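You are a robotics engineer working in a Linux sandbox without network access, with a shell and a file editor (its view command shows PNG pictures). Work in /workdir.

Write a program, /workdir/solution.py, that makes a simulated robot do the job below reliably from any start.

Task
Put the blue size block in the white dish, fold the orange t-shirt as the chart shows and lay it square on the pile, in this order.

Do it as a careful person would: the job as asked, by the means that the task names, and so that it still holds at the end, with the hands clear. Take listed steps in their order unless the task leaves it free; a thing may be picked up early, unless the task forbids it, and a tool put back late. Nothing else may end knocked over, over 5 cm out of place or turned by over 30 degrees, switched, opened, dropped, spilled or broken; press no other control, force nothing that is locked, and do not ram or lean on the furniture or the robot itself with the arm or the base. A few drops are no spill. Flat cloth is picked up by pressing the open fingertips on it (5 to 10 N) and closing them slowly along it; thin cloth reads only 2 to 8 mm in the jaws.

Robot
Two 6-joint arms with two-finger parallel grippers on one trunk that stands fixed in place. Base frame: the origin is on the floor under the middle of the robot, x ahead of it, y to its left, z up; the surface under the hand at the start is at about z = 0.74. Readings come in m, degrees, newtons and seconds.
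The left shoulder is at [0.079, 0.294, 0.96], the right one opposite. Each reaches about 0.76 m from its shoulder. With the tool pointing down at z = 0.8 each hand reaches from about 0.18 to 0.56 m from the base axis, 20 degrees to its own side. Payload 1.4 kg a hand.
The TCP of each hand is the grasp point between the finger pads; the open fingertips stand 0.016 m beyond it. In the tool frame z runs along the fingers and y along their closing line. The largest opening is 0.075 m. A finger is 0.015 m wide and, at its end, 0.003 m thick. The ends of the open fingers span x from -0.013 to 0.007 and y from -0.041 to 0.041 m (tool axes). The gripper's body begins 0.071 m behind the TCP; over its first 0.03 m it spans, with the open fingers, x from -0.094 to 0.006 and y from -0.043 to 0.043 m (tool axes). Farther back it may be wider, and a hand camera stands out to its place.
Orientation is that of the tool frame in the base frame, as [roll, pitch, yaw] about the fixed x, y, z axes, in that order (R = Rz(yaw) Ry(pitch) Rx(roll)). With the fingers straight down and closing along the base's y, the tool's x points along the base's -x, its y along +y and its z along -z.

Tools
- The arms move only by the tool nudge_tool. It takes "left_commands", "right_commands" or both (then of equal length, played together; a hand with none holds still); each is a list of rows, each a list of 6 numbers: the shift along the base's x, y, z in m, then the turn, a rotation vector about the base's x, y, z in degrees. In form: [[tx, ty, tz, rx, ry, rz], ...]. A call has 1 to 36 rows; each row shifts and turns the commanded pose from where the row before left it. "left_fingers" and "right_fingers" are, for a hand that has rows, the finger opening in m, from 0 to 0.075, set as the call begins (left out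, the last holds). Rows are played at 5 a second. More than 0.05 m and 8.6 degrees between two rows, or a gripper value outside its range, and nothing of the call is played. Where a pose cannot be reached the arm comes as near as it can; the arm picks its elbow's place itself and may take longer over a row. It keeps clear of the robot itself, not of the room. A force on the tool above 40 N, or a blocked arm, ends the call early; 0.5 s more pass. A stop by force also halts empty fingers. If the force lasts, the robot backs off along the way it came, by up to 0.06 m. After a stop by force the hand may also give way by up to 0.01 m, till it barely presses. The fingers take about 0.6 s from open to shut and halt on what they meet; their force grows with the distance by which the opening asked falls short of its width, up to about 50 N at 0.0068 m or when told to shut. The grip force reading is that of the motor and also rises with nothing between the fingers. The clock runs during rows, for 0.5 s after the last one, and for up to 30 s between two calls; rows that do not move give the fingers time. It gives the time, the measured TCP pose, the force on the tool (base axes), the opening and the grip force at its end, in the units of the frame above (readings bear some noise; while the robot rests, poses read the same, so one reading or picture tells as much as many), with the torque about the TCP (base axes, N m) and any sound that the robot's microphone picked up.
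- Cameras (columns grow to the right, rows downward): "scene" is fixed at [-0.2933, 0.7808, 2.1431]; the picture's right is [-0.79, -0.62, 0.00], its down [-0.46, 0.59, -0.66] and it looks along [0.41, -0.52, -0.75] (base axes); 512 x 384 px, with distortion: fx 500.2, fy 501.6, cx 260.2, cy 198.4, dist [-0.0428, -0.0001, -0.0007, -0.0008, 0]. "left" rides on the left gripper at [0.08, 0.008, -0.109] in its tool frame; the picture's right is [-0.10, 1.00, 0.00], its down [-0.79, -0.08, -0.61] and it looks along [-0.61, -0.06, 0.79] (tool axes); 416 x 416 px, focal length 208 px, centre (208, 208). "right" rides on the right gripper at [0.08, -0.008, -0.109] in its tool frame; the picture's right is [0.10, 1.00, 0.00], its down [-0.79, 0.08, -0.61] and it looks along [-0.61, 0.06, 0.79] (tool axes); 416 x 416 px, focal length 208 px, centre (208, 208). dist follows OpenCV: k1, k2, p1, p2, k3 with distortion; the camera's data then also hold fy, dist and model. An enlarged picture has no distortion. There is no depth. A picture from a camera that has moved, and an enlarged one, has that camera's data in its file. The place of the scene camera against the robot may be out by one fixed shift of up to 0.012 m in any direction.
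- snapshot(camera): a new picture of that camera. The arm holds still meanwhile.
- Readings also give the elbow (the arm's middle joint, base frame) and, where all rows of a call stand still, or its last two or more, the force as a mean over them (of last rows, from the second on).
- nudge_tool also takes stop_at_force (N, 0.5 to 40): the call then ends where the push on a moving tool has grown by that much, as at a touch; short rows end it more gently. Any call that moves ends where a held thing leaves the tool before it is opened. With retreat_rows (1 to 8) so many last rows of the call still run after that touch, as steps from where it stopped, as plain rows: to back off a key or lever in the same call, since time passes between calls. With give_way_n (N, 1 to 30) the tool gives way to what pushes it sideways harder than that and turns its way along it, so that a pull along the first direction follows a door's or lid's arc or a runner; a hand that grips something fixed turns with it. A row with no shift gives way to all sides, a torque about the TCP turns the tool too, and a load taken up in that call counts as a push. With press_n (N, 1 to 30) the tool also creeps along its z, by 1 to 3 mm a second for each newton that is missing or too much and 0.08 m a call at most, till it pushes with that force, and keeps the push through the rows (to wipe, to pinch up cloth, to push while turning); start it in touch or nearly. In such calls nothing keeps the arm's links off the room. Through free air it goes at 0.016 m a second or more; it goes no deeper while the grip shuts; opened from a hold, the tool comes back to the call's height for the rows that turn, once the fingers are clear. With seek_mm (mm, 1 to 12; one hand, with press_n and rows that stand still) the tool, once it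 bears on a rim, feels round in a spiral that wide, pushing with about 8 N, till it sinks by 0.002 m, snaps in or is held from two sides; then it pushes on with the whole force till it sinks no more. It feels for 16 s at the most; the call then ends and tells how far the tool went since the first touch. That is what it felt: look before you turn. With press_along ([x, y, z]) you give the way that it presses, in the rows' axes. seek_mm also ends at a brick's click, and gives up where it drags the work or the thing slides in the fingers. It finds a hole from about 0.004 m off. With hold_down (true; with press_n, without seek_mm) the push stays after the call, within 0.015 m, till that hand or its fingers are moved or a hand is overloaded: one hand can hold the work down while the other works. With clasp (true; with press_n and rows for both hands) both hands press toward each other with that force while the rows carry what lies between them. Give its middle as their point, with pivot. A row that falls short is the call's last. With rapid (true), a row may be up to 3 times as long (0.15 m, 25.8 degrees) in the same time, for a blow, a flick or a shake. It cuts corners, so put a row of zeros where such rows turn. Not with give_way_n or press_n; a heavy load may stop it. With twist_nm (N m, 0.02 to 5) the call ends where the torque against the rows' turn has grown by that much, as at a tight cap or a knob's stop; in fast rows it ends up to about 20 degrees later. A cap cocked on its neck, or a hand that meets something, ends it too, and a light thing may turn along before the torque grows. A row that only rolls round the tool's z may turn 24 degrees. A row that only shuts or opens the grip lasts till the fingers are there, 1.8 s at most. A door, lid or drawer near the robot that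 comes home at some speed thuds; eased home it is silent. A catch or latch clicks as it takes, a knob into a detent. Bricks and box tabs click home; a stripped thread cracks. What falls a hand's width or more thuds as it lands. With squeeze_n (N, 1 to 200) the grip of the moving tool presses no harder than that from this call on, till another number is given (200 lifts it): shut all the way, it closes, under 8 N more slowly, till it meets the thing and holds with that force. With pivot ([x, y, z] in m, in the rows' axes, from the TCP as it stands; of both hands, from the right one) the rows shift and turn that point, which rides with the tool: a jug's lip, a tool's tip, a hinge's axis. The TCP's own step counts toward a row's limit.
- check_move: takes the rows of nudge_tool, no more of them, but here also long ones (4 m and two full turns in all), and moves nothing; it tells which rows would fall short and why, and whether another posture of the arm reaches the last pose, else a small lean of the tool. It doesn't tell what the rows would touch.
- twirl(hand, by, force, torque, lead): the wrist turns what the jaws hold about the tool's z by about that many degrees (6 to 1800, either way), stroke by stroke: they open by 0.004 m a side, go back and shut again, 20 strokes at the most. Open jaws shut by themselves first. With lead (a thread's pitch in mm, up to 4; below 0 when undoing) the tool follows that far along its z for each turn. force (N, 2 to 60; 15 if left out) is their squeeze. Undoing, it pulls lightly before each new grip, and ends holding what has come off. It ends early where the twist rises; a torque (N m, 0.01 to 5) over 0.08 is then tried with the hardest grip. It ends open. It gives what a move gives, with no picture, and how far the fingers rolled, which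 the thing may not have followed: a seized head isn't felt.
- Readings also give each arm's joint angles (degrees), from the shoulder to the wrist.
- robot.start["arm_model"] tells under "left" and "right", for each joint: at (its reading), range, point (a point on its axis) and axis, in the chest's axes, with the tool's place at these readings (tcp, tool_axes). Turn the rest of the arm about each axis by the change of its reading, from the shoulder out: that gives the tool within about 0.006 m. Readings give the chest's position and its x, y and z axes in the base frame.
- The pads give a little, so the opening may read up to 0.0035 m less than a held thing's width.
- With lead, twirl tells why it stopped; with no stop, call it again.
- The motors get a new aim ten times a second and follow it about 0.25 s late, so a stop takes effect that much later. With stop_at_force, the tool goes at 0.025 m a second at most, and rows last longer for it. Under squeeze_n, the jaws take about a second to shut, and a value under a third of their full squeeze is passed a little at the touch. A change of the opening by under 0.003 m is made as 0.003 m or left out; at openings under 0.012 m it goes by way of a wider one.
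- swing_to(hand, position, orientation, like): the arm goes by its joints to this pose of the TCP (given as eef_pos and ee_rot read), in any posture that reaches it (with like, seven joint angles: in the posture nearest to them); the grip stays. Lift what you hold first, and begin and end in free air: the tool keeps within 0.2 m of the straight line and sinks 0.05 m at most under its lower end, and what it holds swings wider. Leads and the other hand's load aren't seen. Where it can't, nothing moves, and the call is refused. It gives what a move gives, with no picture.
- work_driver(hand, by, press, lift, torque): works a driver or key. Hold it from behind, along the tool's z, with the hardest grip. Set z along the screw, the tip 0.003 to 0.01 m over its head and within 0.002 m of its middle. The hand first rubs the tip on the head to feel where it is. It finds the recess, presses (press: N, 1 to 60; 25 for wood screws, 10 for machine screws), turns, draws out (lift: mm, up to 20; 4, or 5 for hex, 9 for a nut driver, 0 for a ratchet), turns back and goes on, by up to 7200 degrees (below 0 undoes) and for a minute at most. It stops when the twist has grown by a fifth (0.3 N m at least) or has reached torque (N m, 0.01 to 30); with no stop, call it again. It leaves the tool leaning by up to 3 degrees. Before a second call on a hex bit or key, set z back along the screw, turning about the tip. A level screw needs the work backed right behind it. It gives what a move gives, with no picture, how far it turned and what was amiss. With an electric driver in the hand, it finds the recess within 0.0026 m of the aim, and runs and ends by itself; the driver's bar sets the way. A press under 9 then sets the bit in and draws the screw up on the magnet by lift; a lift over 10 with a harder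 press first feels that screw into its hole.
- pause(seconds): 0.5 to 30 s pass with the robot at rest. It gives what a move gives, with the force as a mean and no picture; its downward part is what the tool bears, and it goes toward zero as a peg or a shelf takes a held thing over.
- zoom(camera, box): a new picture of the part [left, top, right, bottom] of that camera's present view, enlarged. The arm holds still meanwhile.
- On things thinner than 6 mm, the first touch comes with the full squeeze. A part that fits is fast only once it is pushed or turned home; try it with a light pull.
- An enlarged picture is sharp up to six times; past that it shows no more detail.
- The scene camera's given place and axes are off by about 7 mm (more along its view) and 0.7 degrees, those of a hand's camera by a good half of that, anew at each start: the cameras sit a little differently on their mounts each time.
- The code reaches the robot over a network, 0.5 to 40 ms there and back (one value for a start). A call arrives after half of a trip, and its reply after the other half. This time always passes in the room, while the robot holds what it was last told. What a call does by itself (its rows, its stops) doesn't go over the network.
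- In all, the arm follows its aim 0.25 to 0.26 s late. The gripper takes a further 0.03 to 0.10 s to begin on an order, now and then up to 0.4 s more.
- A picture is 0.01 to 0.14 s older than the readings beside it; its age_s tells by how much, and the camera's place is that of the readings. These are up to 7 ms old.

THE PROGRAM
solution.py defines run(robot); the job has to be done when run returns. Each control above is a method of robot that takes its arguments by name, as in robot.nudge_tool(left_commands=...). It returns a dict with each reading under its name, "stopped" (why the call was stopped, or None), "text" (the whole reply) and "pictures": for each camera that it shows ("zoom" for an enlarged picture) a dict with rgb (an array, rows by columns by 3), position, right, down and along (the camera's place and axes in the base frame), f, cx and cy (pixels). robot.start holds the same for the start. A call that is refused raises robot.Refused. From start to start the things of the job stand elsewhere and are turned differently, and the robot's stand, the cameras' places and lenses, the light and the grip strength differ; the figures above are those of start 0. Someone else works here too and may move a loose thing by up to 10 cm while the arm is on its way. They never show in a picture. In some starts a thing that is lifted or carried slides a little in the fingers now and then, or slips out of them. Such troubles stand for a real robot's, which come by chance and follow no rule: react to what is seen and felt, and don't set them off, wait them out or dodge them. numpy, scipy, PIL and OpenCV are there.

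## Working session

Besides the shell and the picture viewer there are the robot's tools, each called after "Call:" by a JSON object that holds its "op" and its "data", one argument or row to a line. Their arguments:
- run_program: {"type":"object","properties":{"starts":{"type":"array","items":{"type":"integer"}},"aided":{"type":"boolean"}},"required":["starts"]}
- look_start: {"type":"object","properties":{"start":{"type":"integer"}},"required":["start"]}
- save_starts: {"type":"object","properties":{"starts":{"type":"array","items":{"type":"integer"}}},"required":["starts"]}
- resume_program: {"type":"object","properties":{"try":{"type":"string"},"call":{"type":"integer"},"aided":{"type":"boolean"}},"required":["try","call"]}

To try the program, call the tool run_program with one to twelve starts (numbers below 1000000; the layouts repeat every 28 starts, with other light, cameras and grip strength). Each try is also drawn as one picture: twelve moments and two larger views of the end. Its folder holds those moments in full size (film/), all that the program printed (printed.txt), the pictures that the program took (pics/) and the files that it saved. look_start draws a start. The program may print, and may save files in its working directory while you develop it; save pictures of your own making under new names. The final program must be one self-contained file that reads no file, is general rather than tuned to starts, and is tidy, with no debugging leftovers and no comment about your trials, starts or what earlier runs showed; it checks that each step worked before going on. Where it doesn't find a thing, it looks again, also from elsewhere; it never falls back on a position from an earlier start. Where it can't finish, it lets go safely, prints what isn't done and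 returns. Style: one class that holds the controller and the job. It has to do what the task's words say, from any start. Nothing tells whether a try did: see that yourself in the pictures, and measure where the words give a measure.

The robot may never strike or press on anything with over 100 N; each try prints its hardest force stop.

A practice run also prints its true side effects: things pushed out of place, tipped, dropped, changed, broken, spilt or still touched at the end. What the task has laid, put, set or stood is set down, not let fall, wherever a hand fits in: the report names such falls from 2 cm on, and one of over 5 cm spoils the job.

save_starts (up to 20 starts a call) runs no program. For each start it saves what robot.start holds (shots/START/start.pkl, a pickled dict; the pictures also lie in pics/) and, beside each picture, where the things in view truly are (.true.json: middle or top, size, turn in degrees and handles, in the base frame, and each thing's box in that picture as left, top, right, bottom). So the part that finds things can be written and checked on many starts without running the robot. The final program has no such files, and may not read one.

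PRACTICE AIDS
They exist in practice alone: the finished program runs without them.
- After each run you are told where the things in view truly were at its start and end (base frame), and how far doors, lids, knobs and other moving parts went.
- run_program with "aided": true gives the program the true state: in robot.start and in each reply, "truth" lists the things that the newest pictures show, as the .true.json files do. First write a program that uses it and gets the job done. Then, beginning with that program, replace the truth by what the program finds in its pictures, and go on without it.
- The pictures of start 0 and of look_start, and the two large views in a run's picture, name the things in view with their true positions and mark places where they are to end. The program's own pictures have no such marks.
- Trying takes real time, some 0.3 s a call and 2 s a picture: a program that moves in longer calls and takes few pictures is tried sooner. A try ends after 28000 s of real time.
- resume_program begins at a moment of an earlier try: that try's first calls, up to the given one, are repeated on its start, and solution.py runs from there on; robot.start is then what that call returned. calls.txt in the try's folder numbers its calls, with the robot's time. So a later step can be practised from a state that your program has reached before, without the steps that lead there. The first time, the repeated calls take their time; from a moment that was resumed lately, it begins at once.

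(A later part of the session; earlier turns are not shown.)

```bash
cd /workdir; ls; wc -l src/*.py dev/*.py; cat mk.sh
```

```text
__pycache__
ba.py
ba2.py
cam.py
dev
emb.py
fake.py
fitb.py
fitc.py
kin.py
mk.sh
mont.py
pics
raw.py
runs
shots
solution.py
src
start0
t1.py
top.py
v
  208 src/a_geom.py
   91 src/b_see.py
  199 src/c_ctrl.py
  104 dev/base.py
  106 dev/common.py
   55 dev/dev.py
   23 dev/e1.py
   33 dev/e2.py
   25 dev/e3.py
   60 dev/e4.py
   11 dev/e5.py
   16 dev/e6.py
    3 dev/e7.py
   12 dev/e8.py
   22 dev/e9.py
  968 total
#!/bin/sh
# mk.sh [experiment]
cd /workdir
if [ -n "$1" ]; then cat src/[a-y]*.py dev/dev.py dev/common.py dev/$1.py > solution.py; else cat src/*.py > solution.py; fi
python3 -m py_compile solution.py
```

```bash
cd /workdir; cat src/a_geom.py src/b_see.py
```

```text
"""Put the size block in the dish, fold the t-shirt as the chart shows and lay it on the pile."""
import cv2
import numpy as np
from scipy import ndimage
from scipy.optimize import least_squares, minimize
from scipy.spatial.transform import Rotation

HANDS = ("left", "right")
SIDE = {"left": 1, "right": -1}
UP = np.array([0.0, 0.0, 1.0])
TABLE = 0.74                    # height of the table top
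TIP = 0.016                     # how far the fingertips stand beyond the TCP
WIDE = 0.075                    # largest opening of the fingers

# ---------------------------------------------------------------- the arms

UPPER_ARM, FOREARM, ELBOW_BEND = 0.264, 0.2522, np.radians(13.76)
SHOULDER_OUT, WRIST, HAND, HAND_OFFSET = 0.02, 0.074, 0.1664, 0.0438
JOINT_RANGE = np.radians([[-148, 173], [-88, 118], [2, 175], [-88, 88], [2, 178], [-118, 118]])
HOME = np.radians([0, 25, 90, 65, 90, 0])       # the posture in which the TCP reads true
DOWN = np.diag([-1.0, 1.0, -1.0])
# The open gripper as the left hand's camera sees it; the right one is its mirror image.
GRIPPER_OUTLINE = np.array([(46, 288), (98, 230), (145, 176), (165, 178), (172, 270), (260, 266),
                            (254, 170), (274, 166), (312, 206), (367, 240), (400, 295), (352, 350),
                            (352, 385), (300, 416), (140, 416), (92, 350)])


def unit(v):
    v = np.asarray(v, float)
    return v / (np.linalg.norm(v, axis=-1, keepdims=True) + 1e-12)


def heading(degrees):
    """The level unit vector at this angle from the base's x."""
    return np.array([np.cos(np.radians(degrees)), np.sin(np.radians(degrees))])


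def bearing(v):
    return float(np.degrees(np.arctan2(v[1], v[0])))


def wrap(degrees, period=360.0):
    return (degrees + period / 2) % period - period / 2


def at(xy, height):
    """The point this high over the table."""
    return np.array([xy[0], xy[1], TABLE + height])


def turn(vector):
    return Rotation.from_rotvec(vector).as_matrix()


def leaning(toward, degrees):
    """The turn that swings downward fingers out toward a bearing."""
    x, y = heading(toward)
    return turn(np.multiply.outer(np.radians(degrees), [y, -x, 0.0]))


def pointing(yaw, lean=0.0, toward=None):
    """Fingers down, closing across the bearing yaw, then leaned (toward yaw, unless told)."""
    return leaning(yaw if toward is None else toward, lean) @ turn(np.radians(yaw) * UP) @ DOWN


def shoulder(hand):
    return np.array([0.06, 0.3 * SIDE[hand], 0.96])


def outward(hand, place):
    """The bearing from an arm's shoulder to a place."""
    return bearing(np.asarray(place)[:2] - shoulder(hand)[:2])


def forward_kinematics(hand, q):
    side = SIDE[hand]
    out = np.array([np.cos(q[0]), -side * np.sin(q[0]), 0.0])
    across = np.array([-out[1], out[0], 0.0])

    def link(angle):
        return out * np.sin(angle) + UP * np.cos(angle)

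    pitch, swing, roll = q[1] + q[2] + q[3], side * (q[4] - np.pi / 2), -side * q[5]
    z = link(pitch) * np.cos(swing) + across * np.sin(swing)
    x0, y0 = link(pitch + np.pi / 2), across * np.cos(swing) - link(pitch) * np.sin(swing)
    x, y = x0 * np.cos(roll) + y0 * np.sin(roll), y0 * np.cos(roll) - x0 * np.sin(roll)
    place = (shoulder(hand) + SHOULDER_OUT * out + UPPER_ARM * link(q[1])
             + FOREARM * link(q[1] + q[2] - ELBOW_BEND) + WRIST * link(pitch)
             + HAND * z + HAND_OFFSET * x)
    return place, np.stack([x, y, z], axis=1)


def inverse_kinematics(hand, place, axes):
    """Joint angles for a place and a stack of tool axes, and which of them the arm can stretch to."""
    side, x, z = SIDE[hand], axes[..., 0], axes[..., 2]
    wrist = place - HAND * z - HAND_OFFSET * x - shoulder(hand)
    azimuth = np.arctan2(wrist[..., 1], wrist[..., 0])
    c, s = np.cos(azimuth), np.sin(azimuth)
    pitch = np.arctan2(z[..., 0] * c + z[..., 1] * s, z[..., 2]) % (2 * np.pi)
    radius = np.hypot(wrist[..., 0], wrist[..., 1])
    out, up = radius - SHOULDER_OUT - WRIST * np.sin(pitch), wrist[..., 2] - WRIST * np.cos(pitch)
    span = np.hypot(out, up)
    elbow = np.arccos(np.clip((span ** 2 - UPPER_ARM ** 2 - FOREARM ** 2) / (2 * UPPER_ARM * FOREARM), -1, 1))
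    lift = np.arctan2(out, up) - np.arctan2(FOREARM * np.sin(elbow), UPPER_ARM + FOREARM * np.cos(elbow))
    x0 = np.stack([np.cos(pitch) * c, np.cos(pitch) * s, -np.sin(pitch)], axis=-1)
    roll = np.arctan2((np.cross(x0, x) * z).sum(-1), (x0 * x).sum(-1))
    swing = np.arcsin(np.clip(z[..., 1] * c - z[..., 0] * s, -1, 1))
    q = np.stack([-side * azimuth, lift, elbow + ELBOW_BEND, pitch - lift - elbow - ELBOW_BEND,
                  np.pi / 2 + side * swing, -side * roll], axis=-1)
    return q, (span < UPPER_ARM + FOREARM - 0.012) & (span > 0.1) & (radius > 0.07)


# ---------------------------------------------------------------- the cameras

def camera_axes(picture):
    return np.array([picture["right"], picture["down"], picture["along"]], float)


def project(picture, points):
    """Where points of the base frame show in a hand camera's picture."""
    seen = (np.asarray(points, float) - picture["position"]) @ camera_axes(picture).T
    depth = np.maximum(seen[..., 2:], 1e-3)
    return picture["f"] * seen[..., :2] / depth + [picture["cx"] - 0.5, picture["cy"] - 0.5]


def sight_lines(picture, pixels):
    """The directions, in the camera's own axes, in which it sees these pixels."""
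    flat = (np.asarray(pixels, float) - [picture["cx"] - 0.5, picture["cy"] - 0.5]) / picture["f"]
    return unit(np.concatenate([flat, np.ones_like(flat[..., :1])], axis=-1))


def unproject(picture, pixels, height):
    """The places (x, y), this high over the table, that show at these pixels."""
    rays = sight_lines(picture, pixels) @ camera_axes(picture)
    origin = np.asarray(picture["position"], float)
    return (origin + rays * (TABLE + height - origin[2]) / np.minimum(rays[..., 2:], -1e-3))[..., :2]


def free_view(hand):
    """The part of a hand camera's picture that the open gripper leaves free."""
    mask = np.ones((416, 416), np.uint8)
    cv2.fillPoly(mask, [GRIPPER_OUTLINE.astype(np.int32)], 0)
    return mask if hand == "left" else mask[:, ::-1].copy()


class Grid:
    """A plan of part of the table: rows run toward the robot, columns toward its right."""

    def __init__(self, x, y, step):
        self.corner, self.step = np.array([x[1], y[1]]), step
        self.shape = (round((x[1] - x[0]) / step), round((y[1] - y[0]) / step))
        self.places = self.corner - step * np.moveaxis(np.indices(self.shape), 0, -1)

    def place(self, pixels):
        return self.corner - self.step * np.asarray(pixels, float)[..., ::-1]

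    def pixel(self, places):
        return ((self.corner - np.asarray(places, float)[..., :2]) / self.step)[..., ::-1]

    def warp(self, picture, image, height):
        """An image in the picture's own pixels, as it lies on a level plane this high over the table."""
        points = np.concatenate([self.places, np.full(self.shape + (1,), TABLE + height)], axis=-1)
        return cv2.remap(image, project(picture, points).astype(np.float32), None, cv2.INTER_LINEAR)

    def fill(self, outline):
        mask = np.zeros(self.shape, np.uint8)
        cv2.fillPoly(mask, [np.round(self.pixel(outline) * 16).astype(np.int32)], 1, shift=4)
        return mask > 0

    def read(self, image, places):
        pixels = self.pixel(places)
        return ndimage.map_coordinates(image, [pixels[..., 1], pixels[..., 0]], order=1, mode="nearest")

    def outline(self, mask):
        contours = cv2.findContours(mask.astype(np.uint8), cv2.RETR_EXTERNAL, cv2.CHAIN_APPROX_NONE)[0]
        return self.place(max(contours, key=cv2.contourArea)[:, 0])


def landmarks(picture):
    """Distinct spots of a picture, described as seen from above: pixels, rough places, descriptors."""
    grid = Grid((0.1, 1.05), (-0.5, 0.8), 0.0016)
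    grey = np.log(grid.warp(picture, picture["rgb"], 0.01).astype(np.float32).mean(2) + 12)
    grey = np.clip((grey - cv2.blur(grey, (61, 61))) * 130 + 128, 0, 255).astype(np.uint8)
    free = cv2.erode(grid.warp(picture, free_view(picture["hand"]), 0.01), np.ones((13, 13), np.uint8))
    sift = cv2.SIFT_create(1200, contrastThreshold=0.02)
    spots = list({spot.pt: spot for spot in sift.detect(grey, free)}.values())
    if len(spots) < 3:
        return np.zeros((0, 2)), np.zeros((0, 2)), np.zeros((0, 128))
    for spot in spots:
        spot.angle = 0
    spots, looks = sift.compute(grey, spots)
    places = grid.place([spot.pt for spot in spots])
    pixels = project(picture, np.c_[places, np.full(len(places), TABLE + 0.01)])
    return pixels, places, np.sqrt(looks / (looks.sum(1, keepdims=True) + 1e-9))


def pair_landmarks(first, second):
    """The indices of the landmarks that two pictures have in common."""
    if min(len(first[0]), len(second[0])) < 3:
        return np.zeros(0, int), np.zeros(0, int)
    alike = first[2] @ second[2].T
    alike[np.linalg.norm(first[1][:, None] - second[1][None], axis=2) > 0.2] = 0
    best = alike.argmax(1)
    runner_up, winner = np.sqrt(2 - 2 * np.minimum(np.sort(alike, 1)[:, -2:], 1)).T
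    sure = (winner < 0.75 * runner_up) & (winner < 0.45) & (alike.argmax(0)[best] == np.arange(len(best)))
    return np.nonzero(sure)[0], best[sure]




# ---------------------------------------------------------------- what the pictures show

def orangeness(picture):
    """For each pixel, from 0 to 1, how much of it is orange cloth."""
    rgb = cv2.GaussianBlur(picture["rgb"].astype(np.float32), (0, 0), 0.6) + 4
    grey = (free_view(picture["hand"]) > 0) & (rgb.min(2) > 0.6 * rgb.max(2)) & (rgb.max(2) > 70)
    if grey.sum() > 2000:
        rgb = rgb / np.median(rgb[grey] / rgb[grey].mean(1, keepdims=True), axis=0)
    red, green, blue = np.moveaxis(rgb, 2, 0)
    return np.clip(np.minimum((red - green) / (red + green), (red - blue) / (red + blue)) / 0.24, 0, 1).astype(np.float32)


def plan_view(pictures, grid, height, measure=orangeness):
    """A measure laid out on the grid, each cell from the pictures that see it best; NaN where none does."""
    total, weights = np.zeros(grid.shape), np.zeros(grid.shape)
    for picture in pictures:
        free = cv2.erode(free_view(picture["hand"]), np.ones((5, 5), np.uint8), borderValue=0)
        above = picture["position"][2] - TABLE - height
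        distance = np.hypot(np.linalg.norm(grid.places - picture["position"][:2], axis=-1), above)
        weight = (grid.warp(picture, free * 255, height) > 250) * (above / distance ** 3) ** 4
        total += weight * grid.warp(picture, measure(picture), height)
        weights += weight
    return np.where(weights > 0, total / np.maximum(weights, 1e-30), np.nan)


def rectangle(centre, yaw, length, width):
    along, across = heading(yaw) * length / 2, heading(yaw + 90) * width / 2
    return np.asarray(centre)[:2] + np.array([along + across, along - across, -along - across, -along + across])


def largest_patch(mask):
    labels, count = ndimage.label(mask)
    return labels == np.bincount(labels.ravel())[1:].argmax() + 1 if count else mask


class Frame:
    """Places on a garment: u across it, v from its lower end toward the collar, which lies at the bearing yaw."""

    def __init__(self, origin, yaw):
        self.origin, self.yaw = np.array(origin, float), float(yaw)
        self.axes = np.array([heading(yaw - 90), heading(yaw)])

    def place(self, uv):
        return self.origin + np.asarray(uv, float) @ self.axes

    def uv(self, places):
        return (np.asarray(places, float)[..., :2] - self.origin) @ self.axes.T


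# Half of the spread shirt: hem, armpit, cuff, shoulder, neck and collar.
HALF_PATTERN = np.array([(0.168, 0.0), (0.171, 0.28), (0.2, 0.257), (0.255, 0.34), (0.152, 0.437),
                         (0.066, 0.471), (0.056, 0.484), (0.03, 0.475)])
PATTERN = np.r_[HALF_PATTERN, HALF_PATTERN[::-1] * [-1, 1]]
LENGTH = HALF_PATTERN[:, 1].max()


def signed_distance(grid, mask):
    """For each cell, how far it lies outside the mask."""
    return grid.step * (ndimage.distance_transform_edt(~mask) - ndimage.distance_transform_edt(mask))


def fit_pattern(outline, guess):
    """The frame of the spread shirt that has this outline; turned-over edges count little."""
    grid = Grid((-0.4, 0.4), (-0.15, 0.65), 0.002)
    outside = signed_distance(grid, grid.fill(PATTERN))

    def cost(x):
        miss = grid.read(outside, Frame(x[:2] / 100, x[2]).uv(outline)) / 0.005
        return np.where(miss > 0, np.hypot(miss, 1) - 1, 0.4 * np.log1p(miss ** 2)).mean()

    start = np.r_[guess.origin * 100, guess.yaw]
    x = minimize(cost, start, method="Nelder-Mead", options={"initial_simplex": start + 3 * np.eye(4, 3)}).x
    return Frame(x[:2] / 100, x[2])


def fit_band(places, yaw):
    """The frame, width and length of a folded garment that covers these places, its collar near the bearing yaw."""
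    frame = Frame(places.mean(0), yaw)
    for _ in range(3):
        u, v = frame.uv(places).T
        levels = np.linspace(v.min() + 0.03, v.max() - 0.05, 16)
        sides = np.array([(u[near].min(), u[near].max()) for near in np.abs(v - levels[:, None]) < 0.003])
        slope, middle = np.polyfit(levels, sides.mean(1), 1)
        frame = Frame(frame.place([middle, 0]), frame.yaw - np.degrees(np.arctan(slope)))
    u, v = frame.uv(places).T
    end = np.median([v[np.abs(u - across) < 0.003].min() for across in np.linspace(-0.06, 0.06, 9)])
    return Frame(frame.place([0, end]), frame.yaw), np.median(np.diff(sides)), v.max() - end
```

```bash
cd /workdir; cat src/c_ctrl.py dev/dev.py
```

```text
class Trouble(Exception):
    """A step did not work."""


class ShirtFolder:
    """The controller of both arms, and the job."""

    def __init__(self, robot):
        self.robot = robot
        self.reading = robot.start
        # For each arm: the offsets of its six joints, and the shift and turn of its camera's mount.
        self.errors = {hand: np.zeros(12) for hand in HANDS}
        self.opening = {hand: WIDE for hand in HANDS}
        self.commanded = {hand: self.read_pose(hand) for hand in HANDS}
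        self.aim = dict(self.commanded)

    # ------------------------------------------------------------ read poses and true poses

    def read_pose(self, hand):
        angles = self.reading[hand + "_ee_rot"]
        return (np.array(self.reading[hand + "_eef_pos"], float),
                Rotation.from_euler("xyz", angles, degrees=True).as_matrix())

    def joints(self, hand):
        return np.radians(self.reading[hand + "_joint angles"])[[0, 1, 3, 4, 5, 6]]

    def gap(self, hand):
        return self.reading[hand + "_finger_gap"]

    @staticmethod
    def home_shift(hand, errors):
        return forward_kinematics(hand, HOME)[0] - forward_kinematics(hand, HOME + errors[:6])[0]

    def true_pose(self, hand):
        errors = self.errors[hand]
        place, axes = forward_kinematics(hand, self.joints(hand) + errors[:6])
        return place + self.home_shift(hand, errors), axes

    def corrected(self, picture, errors=None):
        """The picture, with its camera where the arm's errors truly put it."""
        hand, q, given = picture["hand"], picture["joints"], picture["given"]
        errors = self.errors[hand] if errors is None else errors
        read_place, read_axes = forward_kinematics(hand, q)
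        place, axes = forward_kinematics(hand, q + errors[:6])
        mount = read_axes.T @ (np.asarray(given["position"]) - read_place) + errors[6:9]
        right, down, along = (axes @ turn(errors[9:]) @ read_axes.T @ camera_axes(given).T).T
        return dict(picture, position=place + self.home_shift(hand, errors) + axes @ mount,
                    right=right, down=down, along=along)

    # ------------------------------------------------------------ moving

    def postures(self, hand, place, axes):
        """The joint readings that truly put the tool there, and which of them the arm can take."""
        errors = self.errors[hand]
        q, possible = inverse_kinematics(hand, place - self.home_shift(hand, errors), axes)
        q = q - errors[:6]
        margin = np.radians(3)
        return q, possible & np.all((q > JOINT_RANGE[:, 0] + margin) & (q < JOINT_RANGE[:, 1] - margin), axis=-1)

    def least_lean(self, hand, place, axes, toward=None):
        """How far the tool has to lean outward to get to a place; None if that doesn't help."""
        leans = np.arange(0.0, 100.0)
        toward = outward(hand, place) if toward is None else toward
        possible = self.postures(hand, place, leaning(toward, leans) @ axes)[1]
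        return leans[possible.argmax()] if possible.any() else None

    def command_for(self, hand, place, axes):
        """The pose to command for a true pose, leaned outward and drawn in as far as the reach demands."""
        centre = shoulder(hand) + 0.35 * np.r_[heading(outward(hand, place)), 0]
        for _ in range(60):
            lean = self.least_lean(hand, place, axes)
            if lean is not None:
                leaned = leaning(outward(hand, place), lean) @ axes
                return forward_kinematics(hand, self.postures(hand, place, leaned)[0])
            place = place + 0.005 * unit(centre - place)
        raise Trouble(f"the {hand} arm cannot reach {np.round(place, 2)}")

    @staticmethod
    def between(start, end, share):
        swing = Rotation.from_matrix(end[1] @ start[1].T).as_rotvec()
        return start[0] + share * (end[0] - start[0]), turn(share * swing) @ start[1]

    @staticmethod
    def step(start, end):
        return np.r_[end[0] - start[0], Rotation.from_matrix(end[1] @ start[1].T).as_rotvec(degrees=True)]

    def plan(self, legs, rapid):
        """The commanded poses, row by row, for legs of the form ({hand: (place, axes)}, speed)."""
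        most_shift, most_turn = (0.148, 25.0) if rapid else (0.049, 8.4)
        hands = [hand for hand in HANDS if any(hand in goals for goals, _ in legs)]
        poses = [{hand: self.commanded[hand] for hand in hands}]

        def rows_needed(starts, ends, shift):
            steps = [self.step(starts[hand], ends[hand]) for hand in hands]
            return max(1, int(np.ceil(max(max(np.linalg.norm(s[:3]) / shift, np.linalg.norm(s[3:]) / most_turn)
                                          for s in steps) - 1e-6)))

        for goals, speed in legs:
            starts = dict(self.aim)
            self.aim.update({hand: (np.array(place, float), axes) for hand, (place, axes) in goals.items()})
            count = rows_needed(starts, self.aim, min(speed / 5, most_shift))
            for k in range(1, count + 1):
                last = poses[-1]
                pose = {hand: self.command_for(hand, *self.between(starts[hand], self.aim[hand], k / count))
                        for hand in hands}
                parts = rows_needed(last, pose, most_shift)
                poses += [{hand: self.between(last[hand], pose[hand], j / parts) for hand in hands}
                          for j in range(1, parts + 1)]
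        return poses

    def move(self, *legs, fingers=None, wait=0, rest=0, rapid=False, **options):
        """Play legs, with still rows before (wait) and after (rest); the fingers move as the call begins.

        Returns why the move was stopped, or None."""
        fingers = fingers or {}
        legs = list(legs) or [({hand: self.aim[hand] for hand in fingers}, 0.1)]
        legs[0] = ({**{hand: self.aim[hand] for hand in fingers}, **legs[0][0]}, legs[0][1])
        poses = self.plan(legs, rapid)
        poses = poses[:1] * wait + poses + poses[-1:] * rest
        self.opening.update(fingers)
        if rapid:
            options["rapid"] = True
        for first in range(0, len(poses) - 1, 36):
            part = poses[first:first + 37]
            call = {hand + "_commands": [np.round(self.step(a[hand], b[hand]), 6).tolist()
                                         for a, b in zip(part, part[1:])] for hand in part[0]}
            if first == 0:
                call.update({hand + "_fingers": float(width) for hand, width in fingers.items()})
            self.reading = self.robot.nudge_tool(**call, **options)
            if self.reading["stopped"]:
                for hand in part[0]:
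                    self.commanded[hand], self.aim[hand] = self.read_pose(hand), self.true_pose(hand)
                return self.reading["stopped"]
            self.commanded.update(part[-1])
        return None

    # ------------------------------------------------------------ looking

    def snap(self, hand):
        given = self.robot.snapshot(camera=hand)["pictures"][hand]
        return self.corrected(dict(given, hand=hand, joints=self.joints(hand), given=given))

    def look(self, **poses):
        """Take the open hands to these poses, and a picture with each."""
        self.move((poses, 0.25), fingers={hand: WIDE for hand in poses if self.opening[hand] != WIDE}, rest=1)
        return [self.snap(hand) for hand in poses]

    def survey(self):
        """Pictures of the whole work place, from postures that differ in every joint."""
        stations = [  # x, y, height and yaw of the left hand, then of the right
            ((0.25, 0.20, 0.28, 0), (0.25, -0.20, 0.28, 0)),
            ((0.27, 0.35, 0.36, 0), (0.25, -0.28, 0.36, 15)),
            ((0.42, 0.28, 0.27, -25), (0.42, -0.25, 0.26, 10)),
            ((0.38, 0.38, 0.26, -75), (0.40, -0.15, 0.22, -30)),
            ((0.30, 0.12, 0.28, -60), (0.33, -0.30, 0.24, 60)),
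            ((0.36, 0.10, 0.24, 15), (0.25, -0.22, 0.20, 25)),
            ((0.48, 0.30, 0.20, 0), (0.33, -0.08, 0.26, 75)),
            ((0.30, 0.45, 0.28, -10), (0.28, -0.02, 0.30, 35))]
        pictures = []
        for station in stations:
            pictures += self.look(**{hand: (at((x, y), height), pointing(yaw))
                                     for hand, (x, y, height, yaw) in zip(HANDS, station)})
        return pictures

    def calibrate(self, pictures):
        """Find the arms' errors that make the lines of sight to the same spots meet."""
        marks = [landmarks(picture) for picture in pictures]
        index, lines = [[], []], [[], []]
        for i in range(len(pictures)):
            for j in range(i):
                for k, (n, chosen) in enumerate(zip((i, j), pair_landmarks(marks[i], marks[j]))):
                    index[k] += [n] * len(chosen)
                    lines[k] += list(sight_lines(pictures[n], marks[n][0][chosen]))
        if len(index[0]) < 60:
            return False
        index, lines = np.array(index), np.array(lines)
        spread = np.tile(np.r_[np.radians([0.6, 0.6, 0.6, 3, 2.5, 2.5]), [0.003] * 3, np.radians([0.3] * 3)], 2)

        def misses(x):
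            errors = dict(zip(HANDS, (x * spread).reshape(2, 12)))
            cameras = [self.corrected(picture, errors[picture["hand"]]) for picture in pictures]
            origin = np.array([camera["position"] for camera in cameras])
            a, b = np.einsum("kni,knij->knj", lines, np.array([camera_axes(c) for c in cameras])[index])
            base = origin[index[1]] - origin[index[0]]
            scale = np.sqrt((np.cross(a, base) ** 2).sum(1) + (np.cross(b, base) ** 2).sum(1))
            return pictures[0]["f"] * (np.cross(a, b) * base).sum(1) / scale

        x = np.zeros(24)
        for tolerance in (8, 3, 1):
            def residuals(x):
                miss = misses(x) / tolerance
                return np.r_[0.5 * np.sign(miss) * np.sqrt(np.log1p(miss ** 2)), x]
            x = least_squares(residuals, x, max_nfev=10).x
        if np.median(np.abs(misses(x))) > 1.5:
            return False
        self.errors = dict(zip(HANDS, (x * spread).reshape(2, 12)))
        self.aim = {hand: self.true_pose(hand) for hand in HANDS}
        return True


# ======================================================== development only
import pickle, time, base64
STATES=b''
np.set_printoptions(precision=3,suppress=True,linewidth=220)
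class Spy:
    def __init__(s,robot): s.r=robot; s.start=robot.start; s.Refused=robot.Refused; s.n=0; s.truth={}; s.take(robot.start)
    def take(s,r):
        for t in r.get('truth') or []:
            if t['name']=='folded orange t-shirt':
                s.truth['pile' if t['centre'][2]>0.76 else 'pile0']=t
            else: s.truth[t['name']+('_top' if 'top' in t else '')]=t
    def __getattr__(s,k):
        f=getattr(s.r,k)
        def g(**kw):
            s.n+=1; r=f(**kw); s.take(r); return r
        return g
class Dev(ShirtFolder):
    def __init__(s,robot):
        s.lines=[]; s.pics=[]; s.t0=time.time(); s.tag=''
        s.states={}
        super().__init__(Spy(robot))
        s.resumed=False
        for st in (pickle.loads(base64.b64decode(STATES)) if STATES else []):
            if robot.start['time']>0 and np.linalg.norm(st['pos']-np.r_[robot.start['left_eef_pos'],robot.start['right_eef_pos']])<0.006 and abs(st['time']-robot.start['time'])<3:
                s.__dict__.update(st['state']);s.robot.truth={**st['truth'],**s.robot.truth};s.robot.n=st['n'];s.resumed=True
        assert s.resumed or robot.start['time']==0
    def mark(s):
        s.states[s.robot.n]=pickle.loads(pickle.dumps(dict(state=s.state(),truth=s.robot.truth,n=s.robot.n,time=s.reading['time'],pos=np.r_[s.reading['left_eef_pos'],s.reading['right_eef_pos']])))
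    def say(s,*a):
        s.lines.append(' '.join(map(str,a))); open('log.txt','w').write('\n'.join(s.lines)+'\n')
    def move(s,*legs,**kw):
        r=super().move(*legs,**kw)
        s.say(f"#{s.robot.n} t{s.reading['time']:.1f} rt{time.time()-s.t0:.0f} {s.tag}",*[f"| {h[0]} {s.true_pose(h)[0]} e{((s.read_pose(h)[0]-s.commanded[h][0])*1000).round().astype(int)} gap{s.gap(h)*1000:.1f} g{s.reading[h+'_grip_force']:.0f}" for h in HANDS],r or '',*[l for l in s.reading['text'].split('\n') if not any(k in l for k in ('mean force','_eef','_ee_','_wrist','_finger_','_grip_','_joint','_elbow','chest','time:','joints allow','stops so','truth'))][:3])
        s.mark()
        return r
    def snap(s,hand):
        p=super().snap(hand); s.keep(p); return p
    def keep(s,p):
        q={k:v for k,v in p.items() if k!='given'}
        if 'given' in p: q['given']={k:v for k,v in p['given'].items() if k!='rgb'}
        q.update(tag=s.tag,call=s.robot.n,truth=dict(s.robot.truth),errors=dict(s.errors)); s.pics.append(q); s.mark()
    def scene(s):
        s.keep(dict(s.robot.snapshot(camera='scene')['pictures']['scene'],hand='scene'))
        if 'orange t-shirt' in s.robot.truth: s.say('   ',s.tag,'truth',s.corners().round(3).tolist(),s.robot.truth['orange t-shirt'].get('lies_open'))
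    def corners(s):
        t=s.robot.truth['orange t-shirt']; return np.array(t['own_corners']+[t['neck']])
    def save(s): pickle.dump(s.pics,open('pics.pkl','wb')); pickle.dump(s.states,open('states.pkl','wb'))
    def state(s): return {k:v for k,v in s.__dict__.items() if k not in('robot','reading','lines','pics','t0','states','resumed')}
def run(robot):
    d=Exp(robot)
    try: d.go()
    except Exception:
        import traceback; d.say(traceback.format_exc()); print(traceback.format_exc()[-600:])
    finally: d.save()
```

```bash
cd /workdir; cat dev/common.py dev/e6.py dev/e8.py dev/e9.py
```

```text
class Com(Dev):
    def pinch_pose(s,hand,xy,yaw,h=0.0):
        yaw=outward(hand,xy)+wrap(yaw-outward(hand,xy),180)
        lean=s.least_lean(hand,at(xy,0.008+h),pointing(yaw),yaw)
        if lean is None or lean>42: s.say('too far',hand,xy,lean); lean=42
        return pointing(yaw,lean)
    def pinch(s,op=0.04,depth=0.007,base=0.0,R=None,**g):
        R=R or {h:s.pinch_pose(h,*v,base) for h,v in g.items()}
        def lv(z): return {h:(at(g[h][0],z+base),R[h]) for h in g}
        s.move((lv(0.08),0.25),(lv(0.036),0.15),(lv(0.017-depth),0.03),fingers={h:op for h in g})
        def adj(h):
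            p=s.true_pose(h)[0];return (np.r_[s.aim[h][0][:2],max(p[2]-depth,s.aim[h][0][2])],R[h])
        s.move(({h:adj(h) for h in g},0.05),fingers={h:0 for h in g},rest=2)
    def mask(s,P,h=0.004):
        g=Grid((0.1,0.85),(-0.3,0.7),0.002);m=plan_view(P,g,h)>0.5
        t=s.robot.truth['pile'];m&=~g.fill(rectangle(t['centre'],t['yaw'],0.228,0.27))
        m&=g.places[...,0]<s.edge+0.5
        return g,largest_patch(ndimage.binary_opening(m,np.ones((5,5))))
    def view(s,x,y,span=0.14):
        P=s.look(left=(at((x-0.19,y-span*0.3),0.31),pointing(0)),right=(at((0.25,-0.28),0.26),pointing(30)))[:1]
        P+=s.look(left=(at((x+0.0,y),0.30),pointing(0)))
        P+=s.look(left=(at((x-0.10,y+span),0.31),pointing(0)))
        s.scene();return P
    def setup(s):
        s.tag='survey';P=s.survey();s.say('cal',s.calibrate(P))
        s.say('ERR',{h:s.errors[h].round(5).tolist() for h in HANDS})
        s.layout()
    def layout(s):
        T=s.robot.truth;pc=np.array(T['pile']['centre']);s.edge=float(np.round((pc[0]-0.19-0.02)/0.05)*0.05+0.02)
        s.ye=rectangle(pc,T['pile']['yaw'],0.215,0.244)[:,1].max();s.say('edge',s.edge,'ye',s.ye)
    def diagonal(s):
        T=s.robot.truth;edge,ye=s.edge,s.ye
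        C=s.corners();c=np.array(T['orange t-shirt']['centre'])
        s.tag='S1';u=unit((c-C[3])[:2])
        s.move(({'right':(at((0.25,-0.28),0.26),pointing(30))},0.25))
        s.pinch(left=(C[3,:2]+0.022*u+0.012*np.array([u[1],-u[0]]),bearing(u)),op=0.035)
        x0=max(0.38,edge+0.14);y0=max(ye-0.05,-0.08);R=pointing(0)
        s.tag='hang'
        def L(dy,h,v=0.25): return ({'left':(at((x0,y0+dy),h),R)},v)
        s.move(({'left':(at(s.aim['left'][0],0.15),R)},0.25),L(0.1,0.55),L(0,0.61),rest=2)
        s.tag='tip'
        s.move(L(0.10,0.53),L(0.22,0.48),L(0.36,0.38),({**L(0.56,0.2)[0],'right':(at((x0-0.02,y0+0.10),0.22),pointing(60,30))},0.25),rest=1)
        P=[s.snap('right')];s.scene()
        g,m=s.mask(P);o=g.outline(m);pl=s.true_pose('left')[0][:2];d=np.linalg.norm(o-pl,axis=1);tip=o[d>d.max()-0.005].mean(0)
        near=g.places[m&(np.linalg.norm(g.places-tip,axis=-1)<0.06)];u=unit(near.mean(0)-tip)
        s.say('tip',tip,bearing(u));s.pinch(right=(tip+0.022*u,outward('right',tip)),op=0.035)
        s.tag='stretch'
        def both(p,az,w,h): return {'right':(at(p,h),pointing(50)),'left':(at(np.array(p)+w*heading(az),h),pointing(az-70))}
        xs=max(edge-0.01,0.22);p0=np.array([max(xs-0.03,0.22),ye+0.19]);p1=np.array([xs+0.11,ye+0.04])
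        s.move((both((0.33,ye+0.1),88,0.42,0.28),0.25),(both((0.28,ye+0.12),88,0.53,0.38),0.2))
        w=np.linalg.norm(s.true_pose('left')[0]-s.true_pose('right')[0])-0.005;s.say('w',w)
        s.scene()
        s.tag='lay'
        s.move((both(p0,88,w,0.35),0.2),rest=1)
        s.move(*[(both(p0+f*(p1-p0),88-40*f,w,h),0.25) for f,h in ((0.2,0.30),(0.5,0.22),(0.8,0.11),(1,0.04))])
        s.move((both(p1,48,w,0.16),0.25),fingers={'left':WIDE,'right':WIDE},wait=2)
        s.p1=p1;s.xs=xs
    def release(s,hands,shift=None,lift=0.09,op=0.04):
        legs=[]
        if shift is not None: legs.append(({h:(s.aim[h][0]+shift,s.aim[h][1]) for h in hands},0.1))
        sh=0 if shift is None else shift
        legs.append(({h:(s.aim[h][0]+sh+lift*UP,s.aim[h][1]) for h in hands},0.25))
        s.move(*legs,fingers={h:op for h in hands},wait=1)
    def grip(s,poses,op=0.035,depth=0.007,base=0.0):
        def lv(z): return {h:(at(p,z+base),R) for h,(p,R) in poses.items()}
        s.move((lv(0.08),0.25),(lv(0.034),0.15),(lv(0.017-depth),0.03),fingers={h:op for h in poses})
        def adj(h):
            p=s.true_pose(h)[0];return (np.r_[s.aim[h][0][:2],max(p[2]-depth,s.aim[h][0][2])],poses[h][1])
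        s.move(({h:adj(h) for h in poses},0.05),fingers={h:0 for h in poses})
    def tool(s,hand,xy,yaw,least=0,toward=None):
        toward=yaw if toward is None else toward
        lean=s.least_lean(hand,at(xy,0.008),pointing(yaw),toward)
        if lean is None or lean>42: s.say('too far',hand,xy,yaw,lean); lean=42
        return pointing(yaw,max(lean,least),toward)
    def side(s,F,places,side,half=0.102,allow=0.0):
        uv=F.uv(places[places[:,0]>s.edge+0.012]);u=uv[:,0]*side;v=uv[:,1]
        k=np.argmax(u-0.7*v-9*(v>0.1));hem=np.array([u[k]-0.012,v[k]+0.018]);k=np.argmax(u+0.2*v-9*(v<0.2));sl=np.array([u[k]-0.022,v[k]])
        G={'right':hem,'left':sl};P={h:F.place(g*[side,1]) for h,g in G.items()}
        a=F.yaw-90
        if side<0: R={'right':s.tool('right',P['right'],a+90),'left':s.tool('left',P['left'],a-90)}
        else: R={'right':s.tool('right',P['right'],a+25,25),'left':s.tool('left',P['left'],a,25)}
        s.say('side',side,G,P)
        s.grip({h:(P[h],R[h]) for h in G})
        legs=[]
        for t in np.linspace(0,1,7)[1:]:
            goal={}
            for h,g in G.items():
                r=g[0]-half;uu=half+r*np.cos(np.pi*t)+allow*t
                goal[h]=(at(F.place([uu*side,g[1]]),0.018+0.012*t+0.7*r*np.sin(np.pi*t)),R[h])
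            legs.append((goal,0.2))
        s.move(*legs)
        s.release(HANDS,shift=np.r_[-side*0.03*F.axes[0],0])
    def half(s,F,L):
        a=F.yaw-90;G={'right':np.array([-0.088,0.018]),'left':np.array([0.088,0.018])};P={h:F.place(g) for h,g in G.items()}
        R={'right':s.tool('right',P['right'],a+90),'left':s.tool('left',P['left'],a-75)}
        s.grip({h:(P[h],R[h]) for h in G},op=0.045,depth=0.008,base=0.003)
        def both(F,v,z): return {h:(at(F.place([g[0],v]),z),R[h]) for h,g in G.items()}
        s.move((both(F,0.03,0.08),0.15),(both(F,0.0,0.2),0.15),rest=1)
        s.tag='halfup';Q=[s.snap('left'),s.snap('right')];s.scene()
        g=Grid((0.1,0.85),(-0.3,0.7),0.002);m=plan_view(Q[:1],g,0.004)>0.5;m=largest_patch(ndimage.binary_opening(m,np.ones((5,5))))
        uv=F.uv(g.places[m]);uv=uv[np.abs(uv[:,0])<0.12];vc=uv[:,1].max();s.say('collar at',vc,'truth',F.uv(s.corners()[4]))
        vc=F.uv(s.corners()[4])[1]+0.011
        vf=vc-0.248;land=vf+(L-0.248)-0.018-0.012
        s.tag='half'
        s.move((both(F,vf+0.3*(land-vf),0.18),0.15),(both(F,vf+0.75*(land-vf),0.11),0.15),(both(F,land,0.04),0.15))
        s.release(HANDS,shift=np.r_[0.0*F.axes[1],0])
class Exp(Com):
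    def go(s):
        s.setup();s.diagonal()
        var={0.22:0,0.17:1,0.27:2,0.12:3}[round(s.edge,2)];s.say('var',var)
        s.tag='laid';s.view(s.xs+0.2,s.ye+0.28)
        C=s.corners();a=unit((C[3]-C[1])[:2]);n=np.array([a[1],-a[0]])
        H=C[0,:2];hem=unit(C[1,:2]-H);side=heading(bearing(hem)+90)
        s.tag='H1'
        op,depth,p,yaw=[(0.02,0.002,H+0.012*hem+0.012*side,bearing(n)),(0.04,0.007,H+0.015*hem+0.015*side,bearing(n)),
                  (0.03,0.003,H+0.02*hem,bearing(hem)),(0.03,0.003,H+0.015*hem+0.012*side,bearing(n))][var]
        s.pinch(left=(p,yaw),op=op,depth=depth,base=0.003)
        R=s.aim['left'][1];d=(s.p1-p)@n;q=p+2*d*n;s.say('from',p,'to',q)
        s.tag='lift';s.move(({'left':(at(p+0.03*n,0.09),R),'right':(at(p+[0.03,-0.2],0.16),pointing(80,50))},0.15),rest=1);s.snap('right');s.scene()
        s.tag='over';s.move(({'right':(at((0.25,-0.25),0.26),pointing(30)),'left':(at(p+d*n,0.85*d),R)},0.2),({'left':(at(p+1.7*d*n,0.5*d),R)},0.2),({'left':(at(q,0.035),R)},0.2))
        s.move(({'left':(at(q,0.16),R)},0.25),fingers={'left':WIDE},wait=2)
        s.tag='flat';s.view(s.xs+0.24,s.ye+0.28)
class Exp(Com):
    def band(s,yaw):
        g,m=s.mask(s.view(s.xs+0.24,s.ye+0.2));F,W,L=fit_band(g.places[m],yaw);s.say('band',F.origin,F.yaw,W,L);return F,W,L
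    def go(s):
        s.tag='flat';P=s.view(s.xs+0.24,s.ye+0.26);g,m=s.mask(P);o=g.outline(m)[::2]
        F=fit_pattern(o,Frame(o.mean(0)-[0,0.26],90));s.say('frame',F.origin,F.yaw)
        s.tag='near';s.side(F,g.places[m],-1)
        s.tag='one';g,m=s.mask(s.view(s.xs+0.24,s.ye+0.26))
        s.tag='far';s.side(F,g.places[m],1)
        s.tag='strip';F,W,L=s.band(F.yaw)
        s.tag='hem';s.half(F,L)
        s.tag='packet';F,W,L=s.band(F.yaw)
class Exp(Dev):
    def go(s):
        rng=np.random.default_rng(int(abs(s.robot.start['left_eef_pos'][0])*1e4));D=[]
        s.move(({'left':(at((0.33,0.3),0.26),pointing(0)),'right':(at((0.33,-0.3),0.26),pointing(0))},0.25))
        def ori(h,p):
            yaw=outward(h,p)+rng.uniform(-95,95);tw=yaw if rng.random()<0.5 else outward(h,p)+rng.uniform(-40,40)
            return pointing(yaw,rng.uniform(-10,50),tw)
        def ok(h,ps,R): return all(s.postures(h,p,R)[1] for p in ps)
        while len(D)<260:
            z=rng.uniform(0.02,0.3)
            if len(D)<190:
                c=np.array([rng.uniform(0.25,0.55),rng.uniform(-0.2,0.3)]);d=heading(rng.uniform(-10,100))
                A={h:at(c+SIDE[h]*0.15*d,z) for h in HANDS};B={h:at(c+SIDE[h]*0.01*d,z) for h in HANDS}
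                R={h:ori(h,at(c,0)) for h in HANDS}
            else:
                h=HANDS[rng.integers(2)];y=SIDE[h]*rng.uniform(-0.25,0.55);A={h:at((0.36,y),z)};B={h:at((0.14,y),z)};R={h:ori(h,at((0.22,y),0))}
            if not all(ok(h,[A[h],B[h],(A[h]+B[h])/2],R[h]) for h in A): continue
            call={h+'_commands':[s.step(s.commanded[h],(A[h],R[h])).tolist(),np.r_[B[h]-A[h],0,0,0].tolist()] for h in A}
            try: t=s.robot.check_move(**call)['text']
            except s.robot.Refused as e: t='refused '+str(e)
            D.append((A,B,R,t))
        pickle.dump(D,open('coll.pkl','wb'))
```

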